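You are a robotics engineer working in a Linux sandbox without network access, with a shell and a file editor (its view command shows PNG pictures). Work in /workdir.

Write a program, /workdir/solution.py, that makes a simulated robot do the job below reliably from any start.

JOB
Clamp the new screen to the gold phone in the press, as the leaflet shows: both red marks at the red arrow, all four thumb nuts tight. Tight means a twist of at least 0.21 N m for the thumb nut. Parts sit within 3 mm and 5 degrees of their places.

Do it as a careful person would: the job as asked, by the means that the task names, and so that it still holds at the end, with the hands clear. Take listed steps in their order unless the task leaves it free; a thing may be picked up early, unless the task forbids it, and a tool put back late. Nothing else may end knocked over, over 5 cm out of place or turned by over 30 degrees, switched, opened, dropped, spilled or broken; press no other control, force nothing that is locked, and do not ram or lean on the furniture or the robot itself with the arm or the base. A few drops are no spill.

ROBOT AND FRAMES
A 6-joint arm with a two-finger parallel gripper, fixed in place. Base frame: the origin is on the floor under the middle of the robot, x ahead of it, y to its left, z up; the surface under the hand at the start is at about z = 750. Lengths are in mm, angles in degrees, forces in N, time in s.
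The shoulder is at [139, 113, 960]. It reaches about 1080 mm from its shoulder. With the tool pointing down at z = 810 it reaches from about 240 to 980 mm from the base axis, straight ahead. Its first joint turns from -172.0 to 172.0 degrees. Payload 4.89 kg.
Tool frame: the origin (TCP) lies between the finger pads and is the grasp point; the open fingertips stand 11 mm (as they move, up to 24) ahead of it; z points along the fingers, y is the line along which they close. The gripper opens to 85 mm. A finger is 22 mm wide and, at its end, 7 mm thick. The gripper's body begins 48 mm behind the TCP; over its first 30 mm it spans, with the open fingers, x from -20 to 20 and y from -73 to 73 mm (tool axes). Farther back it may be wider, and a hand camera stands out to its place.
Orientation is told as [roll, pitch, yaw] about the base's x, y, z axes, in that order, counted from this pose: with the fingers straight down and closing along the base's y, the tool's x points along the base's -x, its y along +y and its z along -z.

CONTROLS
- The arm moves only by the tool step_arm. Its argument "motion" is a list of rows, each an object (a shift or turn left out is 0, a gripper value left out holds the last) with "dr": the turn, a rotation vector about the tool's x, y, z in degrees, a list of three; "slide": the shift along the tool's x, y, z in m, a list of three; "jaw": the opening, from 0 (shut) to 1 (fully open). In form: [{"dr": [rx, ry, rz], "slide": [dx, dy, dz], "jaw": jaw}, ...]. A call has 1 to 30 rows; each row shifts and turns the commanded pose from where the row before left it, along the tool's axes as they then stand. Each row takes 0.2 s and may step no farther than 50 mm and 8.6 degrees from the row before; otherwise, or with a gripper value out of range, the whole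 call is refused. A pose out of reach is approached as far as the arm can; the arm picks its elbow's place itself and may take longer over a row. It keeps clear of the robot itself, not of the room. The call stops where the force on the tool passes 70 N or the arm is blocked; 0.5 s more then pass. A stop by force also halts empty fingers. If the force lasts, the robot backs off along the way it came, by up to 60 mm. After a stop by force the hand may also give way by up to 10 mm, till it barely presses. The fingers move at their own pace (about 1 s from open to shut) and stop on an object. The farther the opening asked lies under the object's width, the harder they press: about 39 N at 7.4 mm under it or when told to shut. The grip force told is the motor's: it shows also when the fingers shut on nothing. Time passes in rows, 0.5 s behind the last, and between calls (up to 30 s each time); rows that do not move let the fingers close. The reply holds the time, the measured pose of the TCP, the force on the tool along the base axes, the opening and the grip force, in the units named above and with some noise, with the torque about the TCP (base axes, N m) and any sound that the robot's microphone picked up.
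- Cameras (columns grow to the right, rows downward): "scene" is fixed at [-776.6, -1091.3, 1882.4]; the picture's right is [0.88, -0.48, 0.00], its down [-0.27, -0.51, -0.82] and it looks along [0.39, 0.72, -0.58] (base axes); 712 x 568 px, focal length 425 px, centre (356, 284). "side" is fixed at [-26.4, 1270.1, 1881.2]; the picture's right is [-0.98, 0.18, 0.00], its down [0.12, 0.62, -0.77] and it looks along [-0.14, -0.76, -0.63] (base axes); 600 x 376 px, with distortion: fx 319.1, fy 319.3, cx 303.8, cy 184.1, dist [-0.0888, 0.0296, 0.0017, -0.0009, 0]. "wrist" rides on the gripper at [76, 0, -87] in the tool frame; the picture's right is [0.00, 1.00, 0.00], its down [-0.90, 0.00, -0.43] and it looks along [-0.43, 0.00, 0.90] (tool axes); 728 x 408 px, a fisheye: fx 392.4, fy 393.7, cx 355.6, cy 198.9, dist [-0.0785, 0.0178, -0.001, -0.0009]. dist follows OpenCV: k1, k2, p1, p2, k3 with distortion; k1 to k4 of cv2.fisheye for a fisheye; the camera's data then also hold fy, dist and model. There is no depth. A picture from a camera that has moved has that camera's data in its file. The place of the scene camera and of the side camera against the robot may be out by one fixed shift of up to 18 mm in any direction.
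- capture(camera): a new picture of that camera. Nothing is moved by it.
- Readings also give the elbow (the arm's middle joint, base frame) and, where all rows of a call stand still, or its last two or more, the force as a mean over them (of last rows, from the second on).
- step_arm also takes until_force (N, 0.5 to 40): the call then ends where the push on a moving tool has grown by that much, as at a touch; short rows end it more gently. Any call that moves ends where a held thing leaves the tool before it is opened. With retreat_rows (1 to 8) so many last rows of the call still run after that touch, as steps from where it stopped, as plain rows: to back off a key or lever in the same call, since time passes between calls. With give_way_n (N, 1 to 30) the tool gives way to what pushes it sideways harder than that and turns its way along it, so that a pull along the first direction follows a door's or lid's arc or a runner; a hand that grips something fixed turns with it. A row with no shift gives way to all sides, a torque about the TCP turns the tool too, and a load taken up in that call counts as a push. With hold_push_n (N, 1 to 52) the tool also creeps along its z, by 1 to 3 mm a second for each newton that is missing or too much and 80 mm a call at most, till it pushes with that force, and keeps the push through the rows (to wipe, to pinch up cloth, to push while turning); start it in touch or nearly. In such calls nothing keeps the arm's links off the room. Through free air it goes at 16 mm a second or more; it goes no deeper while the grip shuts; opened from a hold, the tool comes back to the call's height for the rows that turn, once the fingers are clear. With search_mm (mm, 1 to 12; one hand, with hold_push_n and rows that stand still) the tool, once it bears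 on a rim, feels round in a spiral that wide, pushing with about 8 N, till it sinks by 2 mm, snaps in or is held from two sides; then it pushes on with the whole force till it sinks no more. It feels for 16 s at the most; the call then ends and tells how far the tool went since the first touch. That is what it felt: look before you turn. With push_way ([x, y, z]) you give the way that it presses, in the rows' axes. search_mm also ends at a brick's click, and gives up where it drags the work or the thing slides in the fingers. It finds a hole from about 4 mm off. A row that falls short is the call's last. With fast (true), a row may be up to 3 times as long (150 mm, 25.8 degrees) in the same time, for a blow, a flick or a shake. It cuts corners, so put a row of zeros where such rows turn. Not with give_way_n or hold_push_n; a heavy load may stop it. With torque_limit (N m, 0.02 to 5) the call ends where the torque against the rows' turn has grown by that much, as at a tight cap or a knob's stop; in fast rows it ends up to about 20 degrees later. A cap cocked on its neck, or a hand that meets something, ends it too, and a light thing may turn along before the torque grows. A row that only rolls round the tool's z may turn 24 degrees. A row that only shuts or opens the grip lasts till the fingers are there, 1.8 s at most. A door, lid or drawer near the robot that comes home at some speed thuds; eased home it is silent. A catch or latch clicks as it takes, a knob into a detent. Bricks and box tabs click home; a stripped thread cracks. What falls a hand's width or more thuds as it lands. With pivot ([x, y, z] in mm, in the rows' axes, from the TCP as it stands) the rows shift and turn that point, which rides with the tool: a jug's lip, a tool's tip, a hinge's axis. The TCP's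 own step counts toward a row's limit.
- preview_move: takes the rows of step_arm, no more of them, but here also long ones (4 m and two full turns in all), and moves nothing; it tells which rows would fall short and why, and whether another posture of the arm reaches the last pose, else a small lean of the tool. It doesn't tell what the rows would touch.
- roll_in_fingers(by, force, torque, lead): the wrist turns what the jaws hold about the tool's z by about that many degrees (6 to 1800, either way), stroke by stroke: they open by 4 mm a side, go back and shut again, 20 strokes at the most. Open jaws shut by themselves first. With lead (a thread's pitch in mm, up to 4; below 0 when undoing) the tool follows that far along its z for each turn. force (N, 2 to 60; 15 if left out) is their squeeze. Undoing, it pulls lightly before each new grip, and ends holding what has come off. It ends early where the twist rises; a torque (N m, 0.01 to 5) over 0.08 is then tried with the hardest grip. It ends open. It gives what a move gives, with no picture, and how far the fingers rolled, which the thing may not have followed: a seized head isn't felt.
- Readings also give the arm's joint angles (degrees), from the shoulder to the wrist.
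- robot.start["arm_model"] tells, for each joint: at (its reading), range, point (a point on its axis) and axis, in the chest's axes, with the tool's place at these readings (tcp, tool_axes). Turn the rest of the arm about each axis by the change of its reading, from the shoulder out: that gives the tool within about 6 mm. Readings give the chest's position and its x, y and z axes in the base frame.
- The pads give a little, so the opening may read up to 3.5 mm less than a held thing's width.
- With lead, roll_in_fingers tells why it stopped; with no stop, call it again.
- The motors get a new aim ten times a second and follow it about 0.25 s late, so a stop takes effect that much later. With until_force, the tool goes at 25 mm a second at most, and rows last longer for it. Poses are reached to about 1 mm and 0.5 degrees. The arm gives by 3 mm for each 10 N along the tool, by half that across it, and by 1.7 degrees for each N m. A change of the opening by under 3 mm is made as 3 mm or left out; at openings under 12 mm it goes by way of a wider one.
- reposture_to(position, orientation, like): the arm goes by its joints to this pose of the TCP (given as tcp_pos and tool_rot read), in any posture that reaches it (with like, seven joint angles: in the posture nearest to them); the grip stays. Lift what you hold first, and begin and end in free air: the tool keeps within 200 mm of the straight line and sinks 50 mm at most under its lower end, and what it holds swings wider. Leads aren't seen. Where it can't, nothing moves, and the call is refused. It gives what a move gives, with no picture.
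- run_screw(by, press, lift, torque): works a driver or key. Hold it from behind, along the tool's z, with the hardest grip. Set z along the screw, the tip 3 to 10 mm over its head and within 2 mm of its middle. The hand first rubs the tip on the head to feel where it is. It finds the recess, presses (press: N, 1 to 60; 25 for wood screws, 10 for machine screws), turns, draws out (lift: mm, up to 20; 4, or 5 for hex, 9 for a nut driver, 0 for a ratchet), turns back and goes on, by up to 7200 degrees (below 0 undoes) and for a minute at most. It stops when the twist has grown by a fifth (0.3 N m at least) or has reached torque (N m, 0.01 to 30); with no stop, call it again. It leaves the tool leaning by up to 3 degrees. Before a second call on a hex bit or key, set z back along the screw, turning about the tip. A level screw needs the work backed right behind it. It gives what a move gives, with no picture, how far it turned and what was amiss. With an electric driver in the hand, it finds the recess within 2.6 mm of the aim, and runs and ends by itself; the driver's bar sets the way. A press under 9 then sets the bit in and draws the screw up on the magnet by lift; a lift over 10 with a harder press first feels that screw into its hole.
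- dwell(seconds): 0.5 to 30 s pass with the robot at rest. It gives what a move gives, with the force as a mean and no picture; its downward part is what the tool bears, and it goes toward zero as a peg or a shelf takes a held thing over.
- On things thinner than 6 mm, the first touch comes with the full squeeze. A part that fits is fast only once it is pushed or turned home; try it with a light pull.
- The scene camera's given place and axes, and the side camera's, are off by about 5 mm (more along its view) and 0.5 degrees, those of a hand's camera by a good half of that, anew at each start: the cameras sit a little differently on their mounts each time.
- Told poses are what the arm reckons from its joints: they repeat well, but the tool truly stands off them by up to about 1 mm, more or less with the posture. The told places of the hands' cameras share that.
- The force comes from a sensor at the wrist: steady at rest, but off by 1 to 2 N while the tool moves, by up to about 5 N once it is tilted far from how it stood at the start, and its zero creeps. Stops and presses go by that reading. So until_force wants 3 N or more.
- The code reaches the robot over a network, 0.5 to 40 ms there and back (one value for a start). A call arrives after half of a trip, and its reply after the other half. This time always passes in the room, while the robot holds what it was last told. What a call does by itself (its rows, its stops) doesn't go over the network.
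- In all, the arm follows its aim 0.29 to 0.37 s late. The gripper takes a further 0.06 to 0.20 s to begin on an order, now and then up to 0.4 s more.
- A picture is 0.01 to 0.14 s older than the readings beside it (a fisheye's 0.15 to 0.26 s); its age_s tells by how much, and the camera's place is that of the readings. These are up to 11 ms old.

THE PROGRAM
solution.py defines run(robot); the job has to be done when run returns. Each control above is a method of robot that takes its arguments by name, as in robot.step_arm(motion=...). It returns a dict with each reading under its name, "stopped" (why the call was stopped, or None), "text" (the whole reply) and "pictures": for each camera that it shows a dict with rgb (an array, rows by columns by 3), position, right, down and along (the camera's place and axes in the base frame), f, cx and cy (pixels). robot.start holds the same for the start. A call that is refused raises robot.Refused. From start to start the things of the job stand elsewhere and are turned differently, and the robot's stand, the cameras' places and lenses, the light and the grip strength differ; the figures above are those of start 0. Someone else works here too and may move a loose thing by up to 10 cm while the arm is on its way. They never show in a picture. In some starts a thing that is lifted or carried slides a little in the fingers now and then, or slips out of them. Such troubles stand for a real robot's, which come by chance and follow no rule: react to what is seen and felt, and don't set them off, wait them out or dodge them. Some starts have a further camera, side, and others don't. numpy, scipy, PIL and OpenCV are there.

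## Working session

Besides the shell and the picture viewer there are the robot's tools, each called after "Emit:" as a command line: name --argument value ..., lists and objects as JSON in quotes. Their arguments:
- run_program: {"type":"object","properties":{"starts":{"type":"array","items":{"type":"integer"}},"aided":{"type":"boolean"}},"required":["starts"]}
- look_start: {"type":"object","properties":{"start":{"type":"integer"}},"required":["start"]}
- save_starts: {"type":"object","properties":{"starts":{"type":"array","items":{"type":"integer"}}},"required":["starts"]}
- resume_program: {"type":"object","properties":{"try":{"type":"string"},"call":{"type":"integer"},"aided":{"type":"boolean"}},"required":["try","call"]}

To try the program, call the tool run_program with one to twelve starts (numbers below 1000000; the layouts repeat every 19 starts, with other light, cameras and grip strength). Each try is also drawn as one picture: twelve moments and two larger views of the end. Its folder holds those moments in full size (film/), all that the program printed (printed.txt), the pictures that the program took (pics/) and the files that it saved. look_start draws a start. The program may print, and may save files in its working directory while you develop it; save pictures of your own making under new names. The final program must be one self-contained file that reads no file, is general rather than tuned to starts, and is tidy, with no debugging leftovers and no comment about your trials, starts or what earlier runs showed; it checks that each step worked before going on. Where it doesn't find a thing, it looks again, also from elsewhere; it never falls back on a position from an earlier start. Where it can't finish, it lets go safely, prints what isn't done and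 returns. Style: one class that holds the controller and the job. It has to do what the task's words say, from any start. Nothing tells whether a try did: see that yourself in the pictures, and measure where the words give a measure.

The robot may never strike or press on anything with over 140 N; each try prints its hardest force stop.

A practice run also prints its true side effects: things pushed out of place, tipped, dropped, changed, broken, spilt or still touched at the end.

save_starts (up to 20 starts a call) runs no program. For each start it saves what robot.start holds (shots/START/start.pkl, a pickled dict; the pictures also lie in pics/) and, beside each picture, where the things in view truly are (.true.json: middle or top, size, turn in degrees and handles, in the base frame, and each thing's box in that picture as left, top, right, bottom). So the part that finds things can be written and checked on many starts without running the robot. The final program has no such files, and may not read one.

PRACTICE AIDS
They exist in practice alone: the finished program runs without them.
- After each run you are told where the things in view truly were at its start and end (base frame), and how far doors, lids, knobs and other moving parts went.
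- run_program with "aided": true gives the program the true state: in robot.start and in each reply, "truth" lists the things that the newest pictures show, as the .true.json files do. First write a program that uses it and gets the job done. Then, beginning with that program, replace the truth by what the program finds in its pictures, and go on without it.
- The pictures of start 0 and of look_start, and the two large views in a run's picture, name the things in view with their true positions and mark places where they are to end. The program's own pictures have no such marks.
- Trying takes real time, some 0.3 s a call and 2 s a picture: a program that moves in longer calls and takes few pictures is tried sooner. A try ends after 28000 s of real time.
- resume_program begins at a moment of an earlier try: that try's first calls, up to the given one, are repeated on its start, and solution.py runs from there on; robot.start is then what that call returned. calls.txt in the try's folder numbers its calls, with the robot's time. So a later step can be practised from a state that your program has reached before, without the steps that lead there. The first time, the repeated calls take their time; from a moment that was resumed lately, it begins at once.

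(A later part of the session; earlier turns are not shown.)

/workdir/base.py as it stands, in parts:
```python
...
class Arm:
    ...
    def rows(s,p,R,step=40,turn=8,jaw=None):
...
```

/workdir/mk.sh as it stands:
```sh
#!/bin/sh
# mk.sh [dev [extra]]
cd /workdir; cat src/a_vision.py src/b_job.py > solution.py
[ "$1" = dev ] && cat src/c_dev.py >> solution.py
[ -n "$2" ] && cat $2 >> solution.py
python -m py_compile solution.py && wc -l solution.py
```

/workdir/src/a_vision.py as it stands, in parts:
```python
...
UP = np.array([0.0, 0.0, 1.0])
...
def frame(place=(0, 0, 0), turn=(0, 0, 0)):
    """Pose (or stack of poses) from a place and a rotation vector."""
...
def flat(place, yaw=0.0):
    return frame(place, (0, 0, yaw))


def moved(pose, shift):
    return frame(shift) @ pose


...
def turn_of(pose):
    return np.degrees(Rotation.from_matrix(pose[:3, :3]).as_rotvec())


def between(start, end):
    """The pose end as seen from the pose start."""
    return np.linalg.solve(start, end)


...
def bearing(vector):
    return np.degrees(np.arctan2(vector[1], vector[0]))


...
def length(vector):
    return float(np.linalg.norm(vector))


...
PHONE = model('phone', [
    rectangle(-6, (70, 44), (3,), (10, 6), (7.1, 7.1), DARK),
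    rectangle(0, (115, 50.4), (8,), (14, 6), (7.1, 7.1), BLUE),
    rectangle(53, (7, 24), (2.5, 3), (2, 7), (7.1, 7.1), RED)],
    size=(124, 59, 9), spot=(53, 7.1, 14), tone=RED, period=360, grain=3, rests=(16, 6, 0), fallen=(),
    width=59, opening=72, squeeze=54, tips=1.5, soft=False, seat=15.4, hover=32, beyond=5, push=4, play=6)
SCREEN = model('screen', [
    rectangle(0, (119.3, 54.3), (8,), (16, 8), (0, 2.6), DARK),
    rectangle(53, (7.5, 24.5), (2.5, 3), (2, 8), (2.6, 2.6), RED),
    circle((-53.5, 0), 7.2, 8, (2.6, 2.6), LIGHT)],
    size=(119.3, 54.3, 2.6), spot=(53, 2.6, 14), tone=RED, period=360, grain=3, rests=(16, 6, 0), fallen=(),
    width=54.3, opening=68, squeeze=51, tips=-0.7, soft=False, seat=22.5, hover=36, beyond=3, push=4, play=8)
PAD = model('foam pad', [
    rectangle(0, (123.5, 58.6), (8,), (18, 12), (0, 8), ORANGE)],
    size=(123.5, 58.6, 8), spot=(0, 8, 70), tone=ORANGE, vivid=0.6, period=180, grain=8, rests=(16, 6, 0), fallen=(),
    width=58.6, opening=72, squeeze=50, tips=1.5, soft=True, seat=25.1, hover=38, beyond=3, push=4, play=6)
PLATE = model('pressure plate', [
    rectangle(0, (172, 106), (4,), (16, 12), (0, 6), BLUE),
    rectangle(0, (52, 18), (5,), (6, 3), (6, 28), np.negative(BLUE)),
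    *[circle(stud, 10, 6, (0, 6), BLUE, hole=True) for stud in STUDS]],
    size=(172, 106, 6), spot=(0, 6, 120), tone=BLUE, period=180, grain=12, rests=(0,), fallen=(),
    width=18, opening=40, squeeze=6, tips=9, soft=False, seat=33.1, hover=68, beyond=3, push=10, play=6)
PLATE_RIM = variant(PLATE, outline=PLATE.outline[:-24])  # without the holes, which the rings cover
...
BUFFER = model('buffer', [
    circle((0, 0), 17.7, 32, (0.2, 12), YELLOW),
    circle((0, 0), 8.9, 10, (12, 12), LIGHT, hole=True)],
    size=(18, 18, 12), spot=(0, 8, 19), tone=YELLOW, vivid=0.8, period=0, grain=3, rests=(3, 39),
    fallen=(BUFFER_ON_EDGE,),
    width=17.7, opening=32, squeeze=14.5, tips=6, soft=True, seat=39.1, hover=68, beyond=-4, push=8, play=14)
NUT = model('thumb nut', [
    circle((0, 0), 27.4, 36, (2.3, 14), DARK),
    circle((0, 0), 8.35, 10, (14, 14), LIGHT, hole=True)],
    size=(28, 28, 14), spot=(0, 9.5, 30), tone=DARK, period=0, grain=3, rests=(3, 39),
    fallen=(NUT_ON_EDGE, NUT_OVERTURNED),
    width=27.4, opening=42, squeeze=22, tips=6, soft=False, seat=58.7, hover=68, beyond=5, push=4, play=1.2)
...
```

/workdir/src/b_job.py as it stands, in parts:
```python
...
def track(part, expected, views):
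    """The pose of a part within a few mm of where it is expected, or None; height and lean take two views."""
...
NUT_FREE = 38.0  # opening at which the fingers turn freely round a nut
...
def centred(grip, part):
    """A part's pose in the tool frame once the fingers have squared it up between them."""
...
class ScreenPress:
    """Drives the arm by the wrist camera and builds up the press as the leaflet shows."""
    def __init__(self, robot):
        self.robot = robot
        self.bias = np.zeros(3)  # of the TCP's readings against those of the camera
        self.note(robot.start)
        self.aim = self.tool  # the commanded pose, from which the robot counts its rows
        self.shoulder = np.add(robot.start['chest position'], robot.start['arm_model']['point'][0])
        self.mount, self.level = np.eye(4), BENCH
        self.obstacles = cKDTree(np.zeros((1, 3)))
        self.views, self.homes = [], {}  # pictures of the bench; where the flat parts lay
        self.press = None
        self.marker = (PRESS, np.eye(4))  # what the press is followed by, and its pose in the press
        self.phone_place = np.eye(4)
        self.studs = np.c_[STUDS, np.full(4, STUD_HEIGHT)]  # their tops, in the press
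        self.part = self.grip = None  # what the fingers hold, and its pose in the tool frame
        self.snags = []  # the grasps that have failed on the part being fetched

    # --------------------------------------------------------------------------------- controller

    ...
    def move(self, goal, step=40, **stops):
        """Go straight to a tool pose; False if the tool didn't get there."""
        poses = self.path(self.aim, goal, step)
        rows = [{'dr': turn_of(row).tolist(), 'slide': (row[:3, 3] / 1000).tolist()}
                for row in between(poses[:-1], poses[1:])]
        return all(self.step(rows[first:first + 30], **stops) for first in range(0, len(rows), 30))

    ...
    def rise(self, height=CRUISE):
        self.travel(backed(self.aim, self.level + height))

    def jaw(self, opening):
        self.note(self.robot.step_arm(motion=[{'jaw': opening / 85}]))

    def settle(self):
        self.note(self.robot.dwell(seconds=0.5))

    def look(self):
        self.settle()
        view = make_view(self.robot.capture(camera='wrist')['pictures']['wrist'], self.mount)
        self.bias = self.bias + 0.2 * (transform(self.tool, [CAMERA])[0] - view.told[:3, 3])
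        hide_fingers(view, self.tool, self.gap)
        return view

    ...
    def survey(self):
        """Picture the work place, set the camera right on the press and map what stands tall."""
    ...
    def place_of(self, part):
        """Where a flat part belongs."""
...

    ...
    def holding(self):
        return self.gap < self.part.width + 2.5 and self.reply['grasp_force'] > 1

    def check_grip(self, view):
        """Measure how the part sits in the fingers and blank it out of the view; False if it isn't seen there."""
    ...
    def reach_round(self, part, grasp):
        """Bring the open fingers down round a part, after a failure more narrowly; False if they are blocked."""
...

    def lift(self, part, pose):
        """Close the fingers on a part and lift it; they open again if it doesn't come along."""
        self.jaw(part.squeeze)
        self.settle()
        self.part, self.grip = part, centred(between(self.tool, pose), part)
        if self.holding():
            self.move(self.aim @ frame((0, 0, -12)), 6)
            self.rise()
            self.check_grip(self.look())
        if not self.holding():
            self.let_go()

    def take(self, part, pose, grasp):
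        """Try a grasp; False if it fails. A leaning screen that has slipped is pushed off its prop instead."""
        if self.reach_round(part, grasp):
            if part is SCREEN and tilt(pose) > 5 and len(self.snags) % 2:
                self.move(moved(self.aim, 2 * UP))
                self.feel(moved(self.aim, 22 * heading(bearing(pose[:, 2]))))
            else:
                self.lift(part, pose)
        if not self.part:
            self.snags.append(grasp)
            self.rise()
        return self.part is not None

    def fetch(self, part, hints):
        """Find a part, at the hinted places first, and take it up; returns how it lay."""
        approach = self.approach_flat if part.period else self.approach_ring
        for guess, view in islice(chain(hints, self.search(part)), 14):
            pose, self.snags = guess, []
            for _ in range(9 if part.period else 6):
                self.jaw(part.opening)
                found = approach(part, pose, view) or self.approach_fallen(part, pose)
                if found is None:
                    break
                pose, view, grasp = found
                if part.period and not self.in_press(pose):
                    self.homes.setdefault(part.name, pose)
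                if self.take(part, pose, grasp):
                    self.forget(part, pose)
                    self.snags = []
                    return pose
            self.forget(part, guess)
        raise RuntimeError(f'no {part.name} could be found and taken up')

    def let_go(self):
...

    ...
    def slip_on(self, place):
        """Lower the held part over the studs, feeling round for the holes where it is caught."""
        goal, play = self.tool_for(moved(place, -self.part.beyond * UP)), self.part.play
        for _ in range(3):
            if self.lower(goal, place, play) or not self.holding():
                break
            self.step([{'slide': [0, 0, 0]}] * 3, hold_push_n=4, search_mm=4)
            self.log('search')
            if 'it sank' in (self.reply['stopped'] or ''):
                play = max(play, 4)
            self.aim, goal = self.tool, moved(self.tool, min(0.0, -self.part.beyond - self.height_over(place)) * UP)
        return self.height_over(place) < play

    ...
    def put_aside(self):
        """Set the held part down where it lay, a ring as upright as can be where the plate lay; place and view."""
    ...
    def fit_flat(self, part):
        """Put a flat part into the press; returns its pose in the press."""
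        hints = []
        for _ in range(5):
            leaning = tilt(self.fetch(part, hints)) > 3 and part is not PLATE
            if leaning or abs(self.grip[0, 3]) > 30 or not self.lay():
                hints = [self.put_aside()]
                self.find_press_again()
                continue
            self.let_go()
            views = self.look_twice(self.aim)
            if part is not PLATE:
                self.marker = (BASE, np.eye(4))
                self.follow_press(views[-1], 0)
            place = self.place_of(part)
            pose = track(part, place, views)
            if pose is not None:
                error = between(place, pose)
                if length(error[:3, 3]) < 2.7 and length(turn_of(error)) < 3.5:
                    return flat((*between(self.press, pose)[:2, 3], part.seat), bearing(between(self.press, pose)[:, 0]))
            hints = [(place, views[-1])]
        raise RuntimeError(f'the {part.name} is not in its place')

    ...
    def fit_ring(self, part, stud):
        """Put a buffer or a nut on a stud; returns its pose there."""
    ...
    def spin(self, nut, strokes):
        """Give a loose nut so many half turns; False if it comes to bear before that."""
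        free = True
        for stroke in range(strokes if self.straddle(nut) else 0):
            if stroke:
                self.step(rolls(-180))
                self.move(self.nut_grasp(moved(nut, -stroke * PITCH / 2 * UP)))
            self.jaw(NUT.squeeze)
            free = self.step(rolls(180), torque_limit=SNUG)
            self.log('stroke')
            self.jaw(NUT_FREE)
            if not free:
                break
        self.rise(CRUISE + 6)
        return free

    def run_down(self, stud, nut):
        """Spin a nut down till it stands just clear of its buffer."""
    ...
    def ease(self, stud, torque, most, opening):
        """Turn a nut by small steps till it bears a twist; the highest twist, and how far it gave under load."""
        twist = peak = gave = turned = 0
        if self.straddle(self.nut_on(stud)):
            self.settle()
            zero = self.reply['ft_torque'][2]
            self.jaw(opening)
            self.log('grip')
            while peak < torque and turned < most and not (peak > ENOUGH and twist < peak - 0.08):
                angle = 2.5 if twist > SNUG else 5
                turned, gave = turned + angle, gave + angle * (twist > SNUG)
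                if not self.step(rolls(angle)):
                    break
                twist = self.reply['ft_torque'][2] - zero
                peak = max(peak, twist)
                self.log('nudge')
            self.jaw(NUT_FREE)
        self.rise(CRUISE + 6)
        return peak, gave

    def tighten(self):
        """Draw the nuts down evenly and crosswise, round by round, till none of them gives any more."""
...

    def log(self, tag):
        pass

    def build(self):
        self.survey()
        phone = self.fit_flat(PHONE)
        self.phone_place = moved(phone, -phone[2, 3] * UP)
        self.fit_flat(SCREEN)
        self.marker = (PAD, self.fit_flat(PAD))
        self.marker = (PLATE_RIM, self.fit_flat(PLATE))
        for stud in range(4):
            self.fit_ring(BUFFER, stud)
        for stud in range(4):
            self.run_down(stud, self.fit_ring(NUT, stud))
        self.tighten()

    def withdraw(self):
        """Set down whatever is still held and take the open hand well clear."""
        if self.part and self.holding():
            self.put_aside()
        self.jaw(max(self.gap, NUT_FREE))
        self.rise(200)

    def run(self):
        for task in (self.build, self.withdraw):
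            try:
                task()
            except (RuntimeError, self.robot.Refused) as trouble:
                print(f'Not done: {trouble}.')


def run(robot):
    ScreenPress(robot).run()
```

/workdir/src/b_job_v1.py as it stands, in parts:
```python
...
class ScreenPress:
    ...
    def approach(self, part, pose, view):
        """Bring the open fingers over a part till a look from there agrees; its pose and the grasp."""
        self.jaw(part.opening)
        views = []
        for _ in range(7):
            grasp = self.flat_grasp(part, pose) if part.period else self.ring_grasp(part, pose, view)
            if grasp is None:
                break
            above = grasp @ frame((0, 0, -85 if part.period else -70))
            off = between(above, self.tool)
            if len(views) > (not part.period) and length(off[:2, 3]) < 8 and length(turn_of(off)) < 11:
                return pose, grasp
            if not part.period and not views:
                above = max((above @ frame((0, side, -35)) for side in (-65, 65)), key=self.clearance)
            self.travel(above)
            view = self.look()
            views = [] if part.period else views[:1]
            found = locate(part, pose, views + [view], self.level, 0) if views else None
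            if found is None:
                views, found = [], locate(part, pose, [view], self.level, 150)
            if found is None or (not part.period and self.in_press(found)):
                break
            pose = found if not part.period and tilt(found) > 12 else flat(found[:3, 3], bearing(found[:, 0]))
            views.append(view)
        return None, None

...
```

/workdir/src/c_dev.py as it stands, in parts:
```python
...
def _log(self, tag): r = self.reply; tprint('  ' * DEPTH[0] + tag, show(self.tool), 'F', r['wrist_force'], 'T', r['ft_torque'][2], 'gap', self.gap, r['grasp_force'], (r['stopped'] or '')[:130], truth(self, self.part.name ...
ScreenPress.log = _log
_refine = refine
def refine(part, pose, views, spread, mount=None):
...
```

```bash
cd /workdir; for r in 042_start0 043_start5; do sed 's/  */ /g' runs/$r/trace.txt | grep -v refine | grep -E "feel|put_aside|check_grip|approach_flat|track|RESULT|Error" | cut -c1-180 | head -24; echo; done
```

```text
 approach_flat -> (P<573.6 18.6 765.0 y6.0 t17.7> view2 T<573.1 24.4 783.3 y6.1 t17.7>) 
 feel (T<573.1 24.4 783.3 y6.1 t17.7>) -> True T<572.7 24.2 783.9 y6.1 t17.8> F[-1.1, 0.8, 1.2]
 approach_flat -> (P<574.6 15.5 763.6 y5.5 t16.1> view4 T<565.2 20.0 782.1 y5.5 t16.1>) 
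 feel (T<565.3 19.4 780.2 y5.5 t16.1>) -> False T<564.8 20.6 783.4 y5.5 t15.8> F[-0.9, 0.2, 0.8]
 feel (T<563.0 42.5 785.4 y5.5 t15.9>) -> True T<562.6 42.1 785.5 y5.5 t15.9> F[-0.9, 0.4, -0.8]
 approach_flat -> (P<574.7 15.0 763.7 y5.6 t15.4> view6 T<574.6 15.3 775.7 y5.6 t0.2>) 
 feel (T<574.7 15.3 773.7 y5.6 t0.2>) -> True T<574.9 15.5 774.5 y5.6 t0.1> F[0.1, 0.2, 2.2]
 approach_flat -> (P<575.3 16.3 763.0 y5.8 t14.8> view8 T<575.1 18.5 778.7 y5.8 t7.4>) 
 feel (T<575.1 18.3 776.7 y5.8 t7.4>) -> False T<574.4 17.9 779.1 y6.0 t7.7> F[-0.5, -0.5, 1.2]
 feel (T<572.3 39.9 781.1 y6.0 t7.8>) -> False T<572.7 39.8 782.5 y5.8 t7.9> F[0.2, 0.5, 1.0]
 approach_flat -> (P<573.8 27.9 761.5 y6.0 t11.0> view10 T<564.5 30.6 780.4 y6.0 t11.0>) 
 feel (T<564.5 30.2 778.4 y6.0 t11.0>) -> False T<565.3 30.2 781.1 y5.8 t10.8> F[-0.8, -0.1, 0.5]
 check_grip -> False gap 50.7 f0 grip [-7.86 0. 23.5 ] [0. 0.33 0. ] at P<570.5 42.3 836.6 y6.0 t11.2> TRUE[[573.0, 28.0] z[756.0, 769.0] y6 t11] #12
 approach_flat -> (P<573.5 27.2 761.8 y6.2 t11.4> view13 T<573.4 27.5 775.7 y6.2 t0.1>) 
 feel (T<573.4 27.5 773.7 y6.2 t0.1>) -> False T<573.4 27.8 774.3 y6.1 t0.1> F[-0.5, 0.1, 1.3]
 feel (T<570.8 49.5 776.4 y6.1 t0.1>) -> True T<570.8 49.1 776.7 y6.1 t0.2> F[-0.7, -1.5, 0.4]
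 approach_flat -> (P<573.0 45.3 762.0 y2.3 t12.2> view15 T<563.8 49.0 780.8 y2.3 t12.2>) 
 feel (T<563.8 48.5 778.9 y2.3 t12.2>) -> False T<564.7 48.9 781.5 y2.3 t12.1> F[-0.5, 0.6, 1.1]
 approach_flat -> (P<573.0 43.0 761.9 y2.6 t12.1> view17 T<572.9 43.3 775.5 y2.6 t0.2>) 
 feel (T<573.0 43.3 773.5 y2.6 t0.2>) -> False T<572.9 43.3 774.8 y2.9 t0.4> F[0.0, -0.4, 1.6]
 feel (T<571.5 65.3 776.8 y2.9 t0.4>) -> True T<572.0 64.9 776.8 y2.9 t0.4> F[-0.2, -1.7, 0.0]
 approach_flat -> None 
 approach_flat -> (P<573.5 61.5 761.1 y-1.0 t12.2> view28 T<573.5 65.6 779.9 y-1.0 t12.2>) 
 feel (T<573.5 65.6 779.9 y-1.0 t12.2>) -> False T<574.2 65.5 780.6 y-1.2 t12.2> F[-0.4, 0.4, 0.2]

 approach_flat -> (P<564.1 -90.2 759.7 y177.2 t13.3> view2 T<563.0 -94.8 779.7 y-2.5 t13.3>) 
 feel (T<563.0 -94.8 779.7 y-2.5 t13.3>) -> False T<563.0 -96.3 786.2 y-2.8 t13.0> F[-0.4, -1.4, 2.9]
 approach_flat -> (P<564.3 -89.9 758.7 y177.3 t13.3> view4 T<563.6 -90.8 772.5 y-2.7 t2.5>) 
 feel (T<563.6 -90.8 772.5 y-2.7 t2.5>) -> False T<563.2 -90.9 779.6 y-2.5 t2.6> F[0.3, -0.1, 1.4]
 approach_flat -> (P<564.2 -89.9 759.0 y177.4 t13.7> view6 T<563.5 -92.3 775.9 y-2.5 t7.1>) 
 feel (T<563.5 -92.3 775.9 y-2.5 t7.1>) -> False T<562.8 -93.3 783.2 y-2.7 t6.9> F[-0.2, 0.0, 2.4]
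 approach_flat -> (P<564.3 -89.9 759.2 y178.1 t17.7> view8 T<564.3 -96.5 779.8 y-1.9 t17.7>) 
 feel (T<564.3 -96.5 779.8 y-1.9 t17.7>) -> False T<564.0 -99.5 789.7 y-2.1 t17.8> F[0.0, -0.8, 2.6]
 approach_flat -> (P<564.1 -90.0 758.9 y178.1 t18.3> view10 T<573.0 -97.3 780.1 y-1.9 t18.3>) 
 feel (T<573.0 -97.3 780.1 y-1.9 t18.3>) -> False T<573.2 -100.2 789.7 y-1.8 t18.1> F[-0.2, -0.8, 2.8]
 approach_flat -> (P<564.5 -89.7 759.0 y178.2 t18.4> view12 T<555.4 -96.4 780.1 y-1.9 t18.4>) 
 feel (T<555.4 -96.4 780.1 y-1.9 t18.4>) -> False T<555.5 -100.0 790.0 y-2.1 t18.3> F[0.1, -0.9, 2.7]
 approach_flat -> (P<564.2 -89.7 759.1 y178.1 t18.4> view14 T<573.2 -93.3 775.3 y-1.9 t9.2>) 
 feel (T<573.2 -93.3 775.3 y-1.9 t9.2>) -> False T<573.7 -94.8 784.5 y-2.0 t8.9> F[-1.0, -0.5, 3.3]
 approach_flat -> (P<564.3 -89.8 759.2 y178.2 t17.7> view16 T<555.3 -92.5 775.1 y-1.9 t8.8>) 
 feel (T<555.3 -92.5 775.1 y-1.9 t8.8>) -> False T<555.4 -93.8 784.3 y-2.0 t8.6> F[0.1, -0.4, 2.5]
 approach_flat -> (P<564.2 -89.8 759.9 y178.1 t17.6> view20 T<555.2 -90.7 771.5 y-1.9 t0.4>) 
 feel (T<555.2 -90.7 771.5 y-1.9 t0.4>) -> False T<554.6 -90.8 778.9 y-2.2 t0.6> F[0.2, -0.4, 1.4]
 approach_flat -> (P<564.3 -89.7 758.2 y178.1 t17.9> view30 T<564.1 -96.7 779.8 y-1.9 t17.9>) 
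 feel (T<564.1 -96.7 779.8 y-1.9 t17.9>) -> False T<564.1 -99.4 789.0 y-2.0 t17.9> F[0.6, -1.2, 2.2]
 approach_flat -> (P<564.3 -89.7 758.4 y178.2 t18.3> view32 T<564.3 -93.1 775.2 y-1.9 t9.1>) 
 feel (T<564.3 -93.1 775.2 y-1.9 t9.1>) -> False T<564.6 -95.0 784.4 y-1.6 t8.9> F[0.4, -0.5, 2.8]
 approach_flat -> (P<564.3 -89.9 758.8 y178.1 t18.6> view34 T<555.2 -96.8 780.2 y-1.9 t18.6>) 
 feel (T<555.2 -96.8 780.2 y-1.9 t18.6>) -> False T<555.4 -99.6 789.8 y-1.9 t18.4> F[0.1, -0.9, 2.2]
```

```bash
cd /workdir; python - <<'E'
b=open('src/b_job.py').read()
def rep(old,new):
    global b
    assert b.count(old)==1,(b.count(old),old)
    b=b.replace(old,new)
rep(b[b.index("    def lift("):b.index("    def fetch(")],'''    def take(self, part, pose, grasp):
        """Close the fingers on a part and lift it; False if that fails."""
        if self.reach_round(part, grasp):
            self.jaw(part.squeeze)
            self.settle()
            self.part, self.grip = part, centred(between(self.tool, pose), part)
            if self.holding():
                self.move(self.aim @ frame((0, 0, -12)), 6)
                self.rise()
                self.check_grip(self.look())
            if self.holding():
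                return True
            self.let_go()
        self.snags.append(grasp)
        self.rise()
        return False

''')
rep("for _ in range(9 if part.period else 6):","for _ in range(7):")
for t in ("            self.log('search')\n","            self.log('stroke')\n","            self.log('grip')\n","                self.log('nudge')\n","    def log(self, tag):\n        pass\n\n"):
    rep(t,'')
rep('''            place = self.place_of(part)
            pose = track(part, place, views)
            if pose is not None:
                error = between(place, pose)
                if length(error[:3, 3]) < 2.7 and length(turn_of(error)) < 3.5:
                    return flat((*between(self.press, pose)[:2, 3], part.seat), bearing(between(self.press, pose)[:, 0]))
            hints = [(place, views[-1])]
''','''            place = self.place_of(part)
            pose = track(part, place, views)
            if pose is not None and length((pose - place)[:3, 3]) < 2.7 and length(turn_of(between(place, pose))) < 3.5:
                pose = between(self.press, pose)
                return flat((*pose[:2, 3], part.seat), bearing(pose[:, 0]))
            hints = [(place, views[-1])]
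''')
rep(b[b.index("    def build("):b.index("def run(robot):")],'''    def build(self):
        """Work through the leaflet, yielding as each of STEPS is done."""
        yield self.survey()
        phone = self.fit_flat(PHONE)
        self.phone_place = moved(phone, -PHONE.seat * UP)
        yield
        yield self.fit_flat(SCREEN)
''' if False else '''    def build(self):
        """Work through the leaflet, ticking off each step."""
        self.survey()
        self.phone_place = moved(self.fit_flat(PHONE), -PHONE.seat * UP)
        self.todo.remove('phone')
        self.fit_flat(SCREEN)
        self.todo.remove('screen')
        self.marker = (PAD, self.fit_flat(PAD))
        self.todo.remove('foam pad')
        self.marker = (PLATE_RIM, self.fit_flat(PLATE))
        self.todo.remove('pressure plate')
        for stud in range(4):
            self.fit_ring(BUFFER, stud)
        self.todo.remove('buffers')
        for stud in range(4):
            self.run_down(stud, self.fit_ring(NUT, stud))
        self.todo.remove('thumb nuts')
        self.tighten()
        self.todo.remove('tightening')

    def withdraw(self):
        """Set down whatever is still held and take the open hand well clear."""
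        if self.part and self.holding():
            self.put_aside()
        self.jaw(max(self.gap, NUT_FREE))
        self.rise(200)

    def run(self):
        for task in (self.build, self.withdraw):
            try:
                task()
            except (RuntimeError, ValueError, self.robot.Refused) as trouble:
                print(f'Stopped: {trouble}.')
        print(f'Not done: {", ".join(self.todo)}.' if self.todo else 'The screen is clamped to the phone.')


''')
rep('''        self.snags = []  # the grasps that have failed on the part being fetched
''','''        self.snags = []  # the grasps that have failed on the part being fetched
        self.todo = ['phone', 'screen', 'foam pad', 'pressure plate', 'buffers', 'thumb nuts', 'tightening']
''')
open('src/b_job.py','w').write(b)
c=open('src/c_dev.py').read()
c=c.replace("ScreenPress.log = _log\n","""_step = ScreenPress.step
def step(self, rows, **k):
    r = _step(self, rows, **k)
    if 'search_mm' in k: _log(self, 'search')
    elif 'torque_limit' in k: _log(self, 'stroke')
    elif len(rows) == 1 and list(rows[0]) == ['dr']: _log(self, 'nudge')
    return r
ScreenPress.step = step
""")
open('src/c_dev.py','w').write(c)
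E
./mk.sh dev; awk 'length>120{print FILENAME": "FNR": "length}' src/a_vision.py src/b_job.py; cat ev.sh nud.sh
```

```text
1401 solution.py
#!/bin/bash
# ev.sh run [from] [n]: compact list of events
sed -e 's/^ *//' -e 's/ t0\.[0-9]>/>/g' -e 's/\.0\([],]\)/\1/g' runs/$1/trace.txt | awk "/${2:-fit_flat}/{p=1} p" | python3 -c "
import sys,re
last=''
for l in sys.stdin:
    l=l.strip(); T=' '.join(re.findall(r'TRUE(\[\[.*?t\d+\])',l)); n=re.findall(r'#\d+',l)
    if l.startswith('locate'): last=l; continue
    if l.startswith('> fit_'): print('\n'+l[2:],end=': ')
    elif l.startswith('DROP'): print('DROP',end=' ')
    elif l.startswith('move'): print('MOVE!'+re.sub(r'.*-> False ','',l)[:75],end=' ')
    elif l.startswith('approach_fallen'): print('\n  fallen',l[19:65] if 'None' not in l else 'None',' '.join(re.findall(r'TRUE(\[\[.*?t\d+\])',last)),*re.findall(r'#\d+',last),end=' ')
    elif l.startswith('approach_') and 'None' in l: print('appr0',*re.findall(r'#\d+',last),end=' ')
    elif l.startswith('take'): print('take' if 'True' in l else 'TAKE!',end=' ')
    elif l.startswith('> put_aside'): print('aside',end=' ')
    elif l.startswith('search'): print('search',end=' ')
    elif l.startswith('sightings'): print('s%d'%l.count('P<'),end=' ')
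    elif l.startswith('set_down') : print('down' if '-> True' in l else 'DOWN!'+T,end=' ')
    elif l.startswith('ring_on') and 'None' in l: print('on0',end=' ')
    elif l.startswith('> find_press_again'): print('FPA',end=' ')
    elif l.startswith('> tighten'): print('\ntighten',l[-7:]); break
print()
" | head -${3:-80} | cut -c1-${W:-330}
#!/bin/bash
grep -E '^ *(grip|nudge|ease)' runs/$1/trace.txt | python3 -c "
import sys,re
o=''
for l in sys.stdin:
    l=l.strip()
    if l.startswith(('grip','nudge')):
        T=re.search(r' T (\S+) gap (\S+) (\S+)',l); y=re.search(r'\] y(-?\d+) t',l)
        if l.startswith('grip'): o='f%s y%s:'%(T[3],y and y[1])
        else: o+=' %d'%round(float(T[1])*100)
        last=y and y[1]
    else: print(l[5:],o,'y',last if o else ''); o=''
"
```

Emit:
run_program --starts '[38,39,40,41,42,43,44,45,46,47]' --aided true

```text
start 38: the program ran to its end; ended at 917 s after 676 calls; force stops 0; side effects: none; picture: runs/044_start38/film.png
truly, at the start (base frame, mm): press base middle [605.0, -148.0, 781.0], turned -82.0 degrees; gold phone body middle [557.0, -7.0, 770.0], turned -85.0 degrees; new screen middle [549.0, 83.0, 767.0], turned -85.0 degrees; orange foam pad middle [677.0, 48.0, 770.0], turned 5.0 degrees; blue pressure plate middle [595.0, -302.0, 764.0], turned -90.0 degrees; yellow buffer middle [740.0, -394.0, 756.0], turned -109.0 degrees; yellow buffer middle [615.0, -394.0, 762.0], turned -26.0 degrees; yellow buffer middle [427.0, -110.0, 756.0], turned 132.0 degrees; yellow buffer middle [408.0, -249.0, 756.0], turned 0.0 degrees; thumb nut middle [511.0, -421.0, 763.0], turned 89.0 degrees; thumb nut middle [573.0, -454.0, 763.0], turned -90.0 degrees; thumb nut middle [630.0,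 -454.0, 763.0], turned -90.0 degrees; thumb nut middle [833.0, -491.0, 757.0], turned -172.0 degrees; plywood peg board middle [601.0, -427.0, 755.0], turned -90.0 degrees; sim reader middle [561.0, -541.0, 765.0], turned -92.0 degrees; vibration motor middle [559.0, -603.0, 765.0], turned -92.0 degrees
truly, at the end (base frame, mm): press base middle [605.0, -148.0, 781.0], turned -82.0 degrees; gold phone body middle [606.0, -148.0, 770.0], turned -82.0 degrees; new screen middle [606.0, -148.0, 774.0], turned -83.0 degrees; orange foam pad middle [604.0, -148.0, 780.0], turned 98.0 degrees; blue pressure plate middle [605.0, -148.0, 797.0], turned -82.0 degrees; yellow buffer middle [539.0, -198.0, 795.0], turned -62.0 degrees; yellow buffer middle [681.0, -179.0, 795.0], turned -110.0 degrees; thumb nut middle [539.0, -198.0, 809.0], turned 29.0 degrees; thumb nut middle [651.0, -294.0, 763.0], turned -93.0 degrees; thumb nut middle [671.0, -97.0, 809.0], turned 1.0 degrees; thumb nut middle [833.0, -491.0, 757.0], turned -172.0 degrees; press leaflet middle [886.0, -220.0, 883.0], turned -92.0 degrees; ribbed plywood board middle [600.0, 42.0, 758.0], turned -85.0 degrees; plywood peg board middle [601.0, -427.0, 755.0], turned -90.0 degrees; shield can middle [617.0, -543.0, 764.0], turned -92.0 degrees; sim reader middle [561.0, -541.0, 765.0], turned -92.0 degrees
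Stopped: thumb nut 3 is no longer seen on its stud.
Not done: thumb nuts, tightening.
END t=917 real=1142 cpu=92

start 39: the program ran to its end; ended at 1980 s after 1602 calls; force stops 0; side effects: none; picture: runs/044_start39/film.png
truly, at the start (base frame, mm): press base middle [589.0, -249.0, 781.0], turned -100.0 degrees; gold phone body middle [462.0, -115.0, 770.0], turned -88.0 degrees; new screen middle [459.0, -25.0, 767.0], turned -88.0 degrees; orange foam pad middle [585.0, -65.0, 770.0], turned 2.0 degrees; blue pressure plate middle [558.0, -390.0, 764.0], turned -88.0 degrees; yellow buffer middle [332.0, -495.0, 756.0], turned -39.0 degrees; yellow buffer middle [269.0, -399.0, 756.0], turned -93.0 degrees; yellow buffer middle [547.0, -472.0, 759.0], turned 46.0 degrees; yellow buffer middle [449.0, -251.0, 756.0], turned -124.0 degrees; thumb nut middle [420.0, -396.0, 757.0], turned -110.0 degrees; thumb nut middle [516.0, -555.0, 763.0], turned -90.0 degrees; thumb nut middle [573.0, -555.0, 763.0], turned -90.0 degrees; thumb nut middle [647.0, -553.0, 763.0], turned 24.0 degrees; ribbed plywood board middle [507.0, -68.0, 758.0], turned -88.0 degrees; pink cloth middle [445.0, 158.0, 772.0], its own corners [[403.0, 258.0, 751.0], [405.0, 172.0, 751.0], [507.0, 58.0, 751.0], [511.0, 188.0, 751.0]], 24% lying open
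truly, at the end (base frame, mm): press base middle [589.0, -248.0, 781.0], turned -101.0 degrees; gold phone body middle [588.0, -248.0, 770.0], turned -101.0 degrees; new screen middle [588.0, -249.0, 774.0], turned -101.0 degrees; orange foam pad middle [589.0, -249.0, 779.0], turned 79.0 degrees; blue pressure plate middle [588.0, -249.0, 797.0], turned -101.0 degrees; yellow buffer middle [526.0, -194.0, 795.0], turned 2.0 degrees; yellow buffer middle [667.0, -223.0, 795.0], turned -178.0 degrees; yellow buffer middle [651.0, -303.0, 795.0], turned -109.0 degrees; yellow buffer middle [511.0, -275.0, 795.0], turned -87.0 degrees; thumb nut middle [526.0, -194.0, 809.0], turned -99.0 degrees; thumb nut middle [510.0, -275.0, 809.0], turned -6.0 degrees; thumb nut middle [652.0, -302.0, 809.0], turned 88.0 degrees; thumb nut middle [667.0, -222.0, 809.0], turned -150.0 degrees; ribbed plywood board middle [507.0, -68.0, 758.0], turned -88.0 degrees; press leaflet middle [813.0, -330.0, 883.0], turned -90.0 degrees; plywood peg board middle [545.0, -529.0, 755.0], turned -90.0 degrees
Stopped: the thumb nuts are not all tight.
Not done: tightening.
END t=1980 real=2785 cpu=109

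start 40: the program ran to its end; ended at 2099 s after 1668 calls; force stops 0; side effects: none; picture: runs/044_start40/film.png
truly, at the start (base frame, mm): press base middle [585.0, -72.0, 781.0], turned -2.0 degrees; gold phone body middle [510.0, 114.0, 770.0], turned -95.0 degrees; new screen middle [518.0, 204.0, 767.0], turned -95.0 degrees; orange foam pad middle [638.0, 147.0, 770.0], turned -5.0 degrees; blue pressure plate middle [342.0, -161.0, 764.0], turned 138.0 degrees; yellow buffer middle [436.0, -13.0, 756.0], turned 118.0 degrees; yellow buffer middle [621.0, -311.0, 762.0], turned 97.0 degrees; yellow buffer middle [507.0, -222.0, 756.0], turned 148.0 degrees; yellow buffer middle [662.0, -223.0, 756.0], turned -135.0 degrees; thumb nut middle [460.0, -376.0, 763.0], turned 20.0 degrees; thumb nut middle [533.0, -369.0, 763.0], turned -54.0 degrees; thumb nut middle [580.0, -354.0, 763.0], turned -90.0 degrees; thumb nut middle [697.0, -440.0, 757.0], turned 164.0 degrees; press leaflet middle [808.0, -20.0, 883.0], turned -88.0 degrees; plywood peg board middle [551.0, -327.0, 755.0], turned -90.0 degrees; ribbed plywood board middle [561.0, 155.0, 758.0], turned -95.0 degrees
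truly, at the end (base frame, mm): press base middle [585.0, -72.0, 781.0], turned -1.0 degrees; gold phone body middle [585.0, -72.0, 770.0], turned -2.0 degrees; new screen middle [585.0, -71.0, 774.0], turned -2.0 degrees; orange foam pad middle [585.0, -73.0, 779.0], turned 179.0 degrees; blue pressure plate middle [585.0, -73.0, 797.0], turned 179.0 degrees; yellow buffer middle [624.0, -146.0, 795.0], turned -104.0 degrees; yellow buffer middle [628.0, -1.0, 795.0], turned 124.0 degrees; thumb nut middle [624.0, -145.0, 809.0], turned 155.0 degrees; thumb nut middle [627.0, -1.0, 809.0], turned -167.0 degrees; thumb nut middle [542.0, -143.0, 809.0], turned -60.0 degrees; thumb nut middle [545.0, 1.0, 809.0], turned 115.0 degrees; plywood peg board middle [551.0, -327.0, 755.0], turned -90.0 degrees; press leaflet middle [808.0, -20.0, 883.0], turned -88.0 degrees; sim reader middle [511.0, -441.0, 765.0], turned -92.0 degrees; shield can middle [567.0, -443.0, 764.0], turned -92.0 degrees; ribbed plywood board middle [561.0, 155.0, 758.0], turned -95.0 degrees
The screen is clamped to the phone.
END t=2099 real=3206 cpu=128

start 41: the program ran to its end; ended at 2604 s after 2208 calls; force stops 0; side effects: none; picture: runs/044_start41/film.png
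truly, at the start (base frame, mm): press base middle [665.0, -345.0, 781.0], turned -88.0 degrees; gold phone body middle [539.0, -193.0, 770.0], turned -83.0 degrees; new screen middle [528.0, -104.0, 767.0], turned -83.0 degrees; orange foam pad middle [658.0, -133.0, 770.0], turned 7.0 degrees; blue pressure plate middle [626.0, -490.0, 764.0], turned -86.0 degrees; yellow buffer middle [542.0, -329.0, 756.0], turned 175.0 degrees; yellow buffer middle [437.0, -395.0, 756.0], turned 167.0 degrees; yellow buffer middle [624.0, -615.0, 762.0], turned 28.0 degrees; yellow buffer middle [468.0, -358.0, 756.0], turned -177.0 degrees; thumb nut middle [338.0, -599.0, 757.0], turned 152.0 degrees; thumb nut middle [452.0, -555.0, 757.0], turned 180.0 degrees; thumb nut middle [680.0, -654.0, 763.0], turned -90.0 degrees; thumb nut middle [720.0, -582.0, 763.0], turned -122.0 degrees
truly, at the end (base frame, mm): press base middle [665.0, -345.0, 781.0], turned -89.0 degrees; gold phone body middle [665.0, -345.0, 770.0], turned -89.0 degrees; new screen middle [665.0, -345.0, 774.0], turned -89.0 degrees; orange foam pad middle [665.0, -346.0, 779.0], turned 91.0 degrees; blue pressure plate middle [664.0, -345.0, 797.0], turned -89.0 degrees; yellow buffer middle [592.0, -306.0, 795.0], turned 138.0 degrees; yellow buffer middle [736.0, -304.0, 795.0], turned 77.0 degrees; yellow buffer middle [737.0, -385.0, 795.0], turned -104.0 degrees; yellow buffer middle [593.0, -387.0, 795.0], turned -81.0 degrees; thumb nut middle [736.0, -303.0, 809.0], turned 23.0 degrees; thumb nut middle [593.0, -387.0, 809.0], turned -89.0 degrees; thumb nut middle [593.0, -305.0, 809.0], turned 159.0 degrees; thumb nut middle [737.0, -385.0, 809.0], turned 14.0 degrees; ribbed plywood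 board middle [580.0, -142.0, 758.0], turned -83.0 degrees; press leaflet middle [882.0, -476.0, 883.0], turned -87.0 degrees; plywood peg board middle [651.0, -627.0, 755.0], turned -90.0 degrees
Stopped: the thumb nuts are not all tight.
Not done: tightening.
END t=2604 real=3582 cpu=128

start 42: the program ran to its end; ended at 1867 s after 1399 calls; force stops 0; side effects: none; picture: runs/044_start42/film.png
truly, at the start (base frame, mm): press base middle [593.0, -291.0, 781.0], turned -81.0 degrees; gold phone body middle [525.0, -168.0, 770.0], turned -89.0 degrees; new screen middle [524.0, -78.0, 767.0], turned -89.0 degrees; orange foam pad middle [650.0, -121.0, 770.0], turned 1.0 degrees; blue pressure plate middle [584.0, -433.0, 764.0], turned -90.0 degrees; yellow buffer middle [374.0, -451.0, 756.0], turned -44.0 degrees; yellow buffer middle [382.0, -295.0, 756.0], turned 141.0 degrees; yellow buffer middle [406.0, -357.0, 756.0], turned -171.0 degrees; yellow buffer middle [453.0, -370.0, 756.0], turned 124.0 degrees; thumb nut middle [461.0, -541.0, 763.0], turned -23.0 degrees; thumb nut middle [501.0, -590.0, 763.0], turned -90.0 degrees; thumb nut middle [611.0, -612.0, 763.0], turned 90.0 degrees; thumb nut middle [770.0, -605.0, 757.0], turned -175.0 degrees; plywood peg board middle [529.0, -563.0, 755.0], turned -90.0 degrees; ribbed plywood board middle [572.0, -122.0, 758.0], turned -89.0 degrees
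truly, at the end (base frame, mm): press base middle [593.0, -291.0, 781.0], turned -81.0 degrees; gold phone body middle [593.0, -292.0, 770.0], turned -81.0 degrees; new screen middle [594.0, -292.0, 774.0], turned -81.0 degrees; orange foam pad middle [593.0, -292.0, 779.0], turned 99.0 degrees; blue pressure plate middle [593.0, -292.0, 797.0], turned -81.0 degrees; yellow buffer middle [670.0, -321.0, 795.0], turned -168.0 degrees; thumb nut middle [670.0, -321.0, 809.0], turned -160.0 degrees; thumb nut middle [528.0, -343.0, 809.0], turned 7.0 degrees; thumb nut middle [658.0, -240.0, 809.0], turned -61.0 degrees; thumb nut middle [515.0, -262.0, 809.0], turned -154.0 degrees; ribbed plywood board middle [572.0, -122.0, 758.0], turned -89.0 degrees; press leaflet middle [827.0, -358.0, 883.0], turned -92.0 degrees; plywood peg board middle [531.0, -562.0, 755.0], turned -90.0 degrees; pink cloth middle [445.0, 108.0, 772.0], its own corners [[403.0, 208.0, 751.0], [405.0, 122.0, 751.0], [507.0, 8.0, 751.0], [511.0, 138.0, 751.0]], 24% lying open
The screen is clamped to the phone.
END t=1867 real=2463 cpu=106

start 43: the program ran to its end; ended at 1793 s after 1355 calls; force stops 0; side effects: none; picture: runs/044_start43/film.png
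truly, at the start (base frame, mm): press base middle [565.0, -179.0, 781.0], turned 91.0 degrees; gold phone body middle [565.0, -45.0, 770.0], turned -99.0 degrees; new screen middle [578.0, 44.0, 767.0], turned -99.0 degrees; orange foam pad middle [695.0, -20.0, 770.0], turned -9.0 degrees; blue pressure plate middle [647.0, -354.0, 764.0], turned -92.0 degrees; yellow buffer middle [455.0, -310.0, 756.0], turned -169.0 degrees; yellow buffer middle [515.0, -367.0, 756.0], turned 75.0 degrees; yellow buffer middle [706.0, -146.0, 756.0], turned 92.0 degrees; yellow buffer middle [443.0, -477.0, 756.0], turned -79.0 degrees; thumb nut middle [378.0, -341.0, 757.0], turned -117.0 degrees; thumb nut middle [587.0, -447.0, 764.0], turned 108.0 degrees; thumb nut middle [630.0, -504.0, 763.0], turned -90.0 degrees; thumb nut middle [659.0, -456.0, 763.0], turned 12.0 degrees
truly, at the end (base frame, mm): press base middle [564.0, -178.0, 781.0], turned 90.0 degrees; gold phone body middle [564.0, -179.0, 770.0], turned 90.0 degrees; new screen middle [564.0, -179.0, 774.0], turned 90.0 degrees; orange foam pad middle [564.0, -178.0, 779.0], turned 90.0 degrees; blue pressure plate middle [565.0, -179.0, 797.0], turned -90.0 degrees; yellow buffer middle [636.0, -137.0, 795.0], turned 92.0 degrees; yellow buffer middle [493.0, -137.0, 795.0], turned 92.0 degrees; thumb nut middle [636.0, -137.0, 809.0], turned 147.0 degrees; thumb nut middle [493.0, -220.0, 809.0], turned 168.0 degrees; thumb nut middle [492.0, -138.0, 809.0], turned -48.0 degrees; thumb nut middle [637.0, -219.0, 809.0], turned -162.0 degrees; press leaflet middle [871.0, -340.0, 883.0], turned -95.0 degrees; ribbed plywood board middle [618.0, -8.0, 758.0], turned -99.0 degrees; plywood peg board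 middle [601.0, -477.0, 755.0], turned -90.0 degrees; shield can middle [617.0, -593.0, 764.0], turned -92.0 degrees; rear camera middle [673.0, -595.0, 766.0], turned -92.0 degrees
The screen is clamped to the phone.
END t=1793 real=2366 cpu=107

start 44: the program ran to its end; ended at 1753 s after 1354 calls; force stops 0; side effects: none; picture: runs/044_start44/film.png
truly, at the start (base frame, mm): press base middle [540.0, -342.0, 781.0], turned -100.0 degrees; gold phone body middle [507.0, -199.0, 770.0], turned -97.0 degrees; new screen middle [517.0, -110.0, 767.0], turned -97.0 degrees; orange foam pad middle [636.0, -169.0, 770.0], turned -7.0 degrees; blue pressure plate middle [569.0, -481.0, 764.0], turned -90.0 degrees; yellow buffer middle [374.0, -759.0, 756.0], turned 106.0 degrees; yellow buffer middle [418.0, -445.0, 756.0], turned 35.0 degrees; yellow buffer middle [368.0, -678.0, 756.0], turned 160.0 degrees; yellow buffer middle [694.0, -405.0, 756.0], turned 88.0 degrees; thumb nut middle [487.0, -630.0, 763.0], turned -90.0 degrees; thumb nut middle [544.0, -630.0, 763.0], turned -90.0 degrees; thumb nut middle [625.0, -608.0, 763.0], turned -132.0 degrees; thumb nut middle [731.0, -686.0, 757.0], turned 100.0 degrees
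truly, at the end (base frame, mm): press base middle [539.0, -342.0, 781.0], turned -100.0 degrees; gold phone body middle [539.0, -342.0, 770.0], turned -101.0 degrees; new screen middle [540.0, -343.0, 774.0], turned -101.0 degrees; orange foam pad middle [540.0, -342.0, 779.0], turned 79.0 degrees; blue pressure plate middle [540.0, -342.0, 797.0], turned -101.0 degrees; yellow buffer middle [603.0, -395.0, 795.0], turned -147.0 degrees; yellow buffer middle [618.0, -315.0, 795.0], turned 57.0 degrees; thumb nut middle [461.0, -369.0, 809.0], turned -31.0 degrees; thumb nut middle [617.0, -314.0, 809.0], turned 97.0 degrees; thumb nut middle [603.0, -395.0, 809.0], turned -16.0 degrees; thumb nut middle [476.0, -288.0, 809.0], turned 26.0 degrees; ribbed plywood board middle [559.0, -160.0, 758.0], turned -97.0 degrees; plywood peg board middle [573.0, -603.0, 755.0], turned -90.0 degrees; press leaflet middle [826.0, -421.0, 883.0], turned -92.0 degrees; pink cloth middle [445.0, 58.0, 772.0], its own corners [[403.0, 158.0, 751.0], [405.0, 72.0, 751.0], [507.0, -42.0, 751.0], [511.0, 87.0, 751.0]], 24% lying open
The screen is clamped to the phone.
END t=1753 real=2407 cpu=109

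start 45: the program ran to its end; ended at 1781 s after 1326 calls; force stops 0; side effects: none; picture: runs/044_start45/film.png
truly, at the start (base frame, mm): press base middle [640.0, -248.0, 781.0], turned -92.0 degrees; gold phone body middle [505.0, -94.0, 770.0], turned -97.0 degrees; new screen middle [516.0, -4.0, 767.0], turned -97.0 degrees; orange foam pad middle [635.0, -64.0, 770.0], turned -7.0 degrees; blue pressure plate middle [390.0, -254.0, 764.0], turned 79.0 degrees; yellow buffer middle [682.0, -438.0, 756.0], turned 155.0 degrees; yellow buffer middle [681.0, -344.0, 756.0], turned -65.0 degrees; yellow buffer middle [782.0, -564.0, 756.0], turned 147.0 degrees; yellow buffer middle [435.0, -494.0, 756.0], turned -109.0 degrees; thumb nut middle [492.0, -393.0, 757.0], turned 132.0 degrees; thumb nut middle [573.0, -554.0, 763.0], turned -90.0 degrees; thumb nut middle [641.0, -550.0, 764.0], turned -117.0 degrees; thumb nut middle [671.0, -494.0, 763.0], turned -91.0 degrees; ribbed plywood board middle [557.0, -55.0, 758.0], turned -97.0 degrees; pink cloth middle [495.0, 158.0, 772.0], its own corners [[453.0, 258.0, 751.0], [455.0, 172.0, 751.0], [557.0, 58.0, 751.0], [561.0, 187.0, 751.0]], 24% lying open; press leaflet middle [878.0, -228.0, 883.0], turned -93.0 degrees
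truly, at the end (base frame, mm): press base middle [640.0, -247.0, 781.0], turned -92.0 degrees; gold phone body middle [640.0, -247.0, 770.0], turned -93.0 degrees; new screen middle [640.0, -246.0, 774.0], turned -93.0 degrees; orange foam pad middle [640.0, -247.0, 779.0], turned 88.0 degrees; blue pressure plate middle [641.0, -247.0, 797.0], turned 88.0 degrees; yellow buffer middle [566.0, -285.0, 795.0], turned -133.0 degrees; yellow buffer middle [714.0, -209.0, 795.0], turned -130.0 degrees; yellow buffer middle [570.0, -203.0, 795.0], turned 168.0 degrees; yellow buffer middle [710.0, -291.0, 795.0], turned 155.0 degrees; thumb nut middle [714.0, -209.0, 809.0], turned -26.0 degrees; thumb nut middle [570.0, -203.0, 809.0], turned -71.0 degrees; thumb nut middle [566.0, -285.0, 809.0], turned -88.0 degrees; thumb nut middle [710.0, -291.0, 809.0], turned 119.0 degrees; ribbed plywood board middle [557.0, -55.0, 758.0], turned -97.0 degrees; press leaflet middle [878.0, -228.0, 883.0], turned -93.0 degrees; plywood peg board middle [601.0, -527.0, 755.0], turned -90.0 degrees
The screen is clamped to the phone.
END t=1781 real=2458 cpu=103

start 46: the program ran to its end; ended at 1651 s after 1303 calls; force stops 0; side effects: none; picture: runs/044_start46/film.png
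truly, at the start (base frame, mm): press base middle [479.0, -233.0, 781.0], turned -90.0 degrees; gold phone body middle [540.0, -105.0, 770.0], turned -82.0 degrees; new screen middle [528.0, -16.0, 767.0], turned -82.0 degrees; orange foam pad middle [658.0, -43.0, 770.0], turned 8.0 degrees; blue pressure plate middle [549.0, -369.0, 764.0], turned -95.0 degrees; yellow buffer middle [419.0, -357.0, 756.0], turned 50.0 degrees; yellow buffer middle [759.0, -509.0, 756.0], turned 100.0 degrees; yellow buffer middle [429.0, -455.0, 756.0], turned 84.0 degrees; yellow buffer middle [372.0, -406.0, 756.0], turned 95.0 degrees; thumb nut middle [531.0, -543.0, 763.0], turned -87.0 degrees; thumb nut middle [588.0, -539.0, 763.0], turned -87.0 degrees; thumb nut middle [688.0, -493.0, 763.0], turned -129.0 degrees; thumb nut middle [837.0, -552.0, 757.0], turned -83.0 degrees; plywood peg board middle [614.0, -511.0, 755.0], turned -87.0 degrees; ribbed plywood board middle [581.0, -54.0, 758.0], turned -82.0 degrees
truly, at the end (base frame, mm): press base middle [479.0, -232.0, 781.0], turned -90.0 degrees; gold phone body middle [480.0, -233.0, 770.0], turned -90.0 degrees; new screen middle [480.0, -233.0, 774.0], turned -91.0 degrees; orange foam pad middle [479.0, -233.0, 779.0], turned 89.0 degrees; blue pressure plate middle [480.0, -233.0, 797.0], turned -91.0 degrees; yellow buffer middle [408.0, -191.0, 795.0], turned 35.0 degrees; yellow buffer middle [551.0, -274.0, 795.0], turned 176.0 degrees; thumb nut middle [552.0, -192.0, 809.0], turned 109.0 degrees; thumb nut middle [407.0, -273.0, 809.0], turned -12.0 degrees; thumb nut middle [551.0, -274.0, 809.0], turned 36.0 degrees; thumb nut middle [408.0, -191.0, 809.0], turned -156.0 degrees; ribbed plywood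 board middle [581.0, -54.0, 758.0], turned -82.0 degrees; pink cloth middle [495.0, 158.0, 772.0], its own corners [[453.0, 258.0, 751.0], [455.0, 172.0, 751.0], [557.0, 58.0, 751.0], [561.0, 188.0, 751.0]], 24% lying open; plywood peg board middle [615.0, -510.0, 755.0], turned -87.0 degrees
The screen is clamped to the phone.
END t=1651 real=2193 cpu=105

start 47: the program ran to its end; ended at 604 s after 591 calls; force stops 0; side effects: none; picture: runs/044_start47/film.png
truly, at the start (base frame, mm): press base middle [342.0, 575.0, 781.0], turned -1.0 degrees; gold phone body middle [205.0, 464.0, 770.0], turned -2.0 degrees; new screen middle [115.0, 466.0, 767.0], turned -2.0 degrees; orange foam pad middle [163.0, 590.0, 770.0], turned 88.0 degrees; blue pressure plate middle [479.0, 554.0, 764.0], turned -3.0 degrees; yellow buffer middle [635.0, 535.0, 762.0], turned 132.0 degrees; yellow buffer middle [597.0, 497.0, 762.0], turned -44.0 degrees; yellow buffer middle [444.0, 402.0, 756.0], turned -95.0 degrees; yellow buffer middle [518.0, 309.0, 756.0], turned -170.0 degrees; thumb nut middle [715.0, 418.0, 757.0], turned 119.0 degrees; thumb nut middle [659.0, 489.0, 763.0], turned -105.0 degrees; thumb nut middle [641.0, 577.0, 763.0], turned 1.0 degrees; thumb nut middle [534.0, 689.0, 757.0], turned 86.0 degrees; pink cloth middle [-58.0, 445.0, 772.0], its own corners [[-158.0, 403.0, 751.0], [-72.0, 405.0, 751.0], [42.0, 507.0, 751.0], [-87.0, 511.0, 751.0]], 24% lying open; ribbed plywood board middle [161.0, 512.0, 758.0], turned -2.0 degrees
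truly, at the end (base frame, mm): press base middle [342.0, 575.0, 781.0], turned -1.0 degrees; gold phone body middle [343.0, 576.0, 770.0], turned -1.0 degrees; new screen middle [117.0, 472.0, 767.0], turned -2.0 degrees; orange foam pad middle [163.0, 590.0, 770.0], turned 88.0 degrees; blue pressure plate middle [479.0, 554.0, 764.0], turned -3.0 degrees; yellow buffer middle [635.0, 535.0, 762.0], turned 132.0 degrees; yellow buffer middle [597.0, 497.0, 762.0], turned -44.0 degrees; yellow buffer middle [444.0, 402.0, 756.0], turned -95.0 degrees; yellow buffer middle [518.0, 309.0, 756.0], turned -170.0 degrees; thumb nut middle [715.0, 418.0, 757.0], turned 119.0 degrees; thumb nut middle [659.0, 489.0, 763.0], turned -105.0 degrees; thumb nut middle [641.0, 577.0, 763.0], turned 1.0 degrees; thumb nut middle [534.0, 689.0, 757.0], turned 86.0 degrees; press leaflet middle [386.0, 846.0, 883.0], turned -4.0 degrees; ribbed plywood board middle [161.0, 512.0, 758.0], turned -2.0 degrees; plywood peg board middle [614.0, 548.0, 755.0], turned 1.0 degrees
Stopped: the screen is not in its place.
Not done: screen, foam pad, pressure plate, buffers, thumb nuts, tightening.
END t=604 real=935 cpu=55
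```

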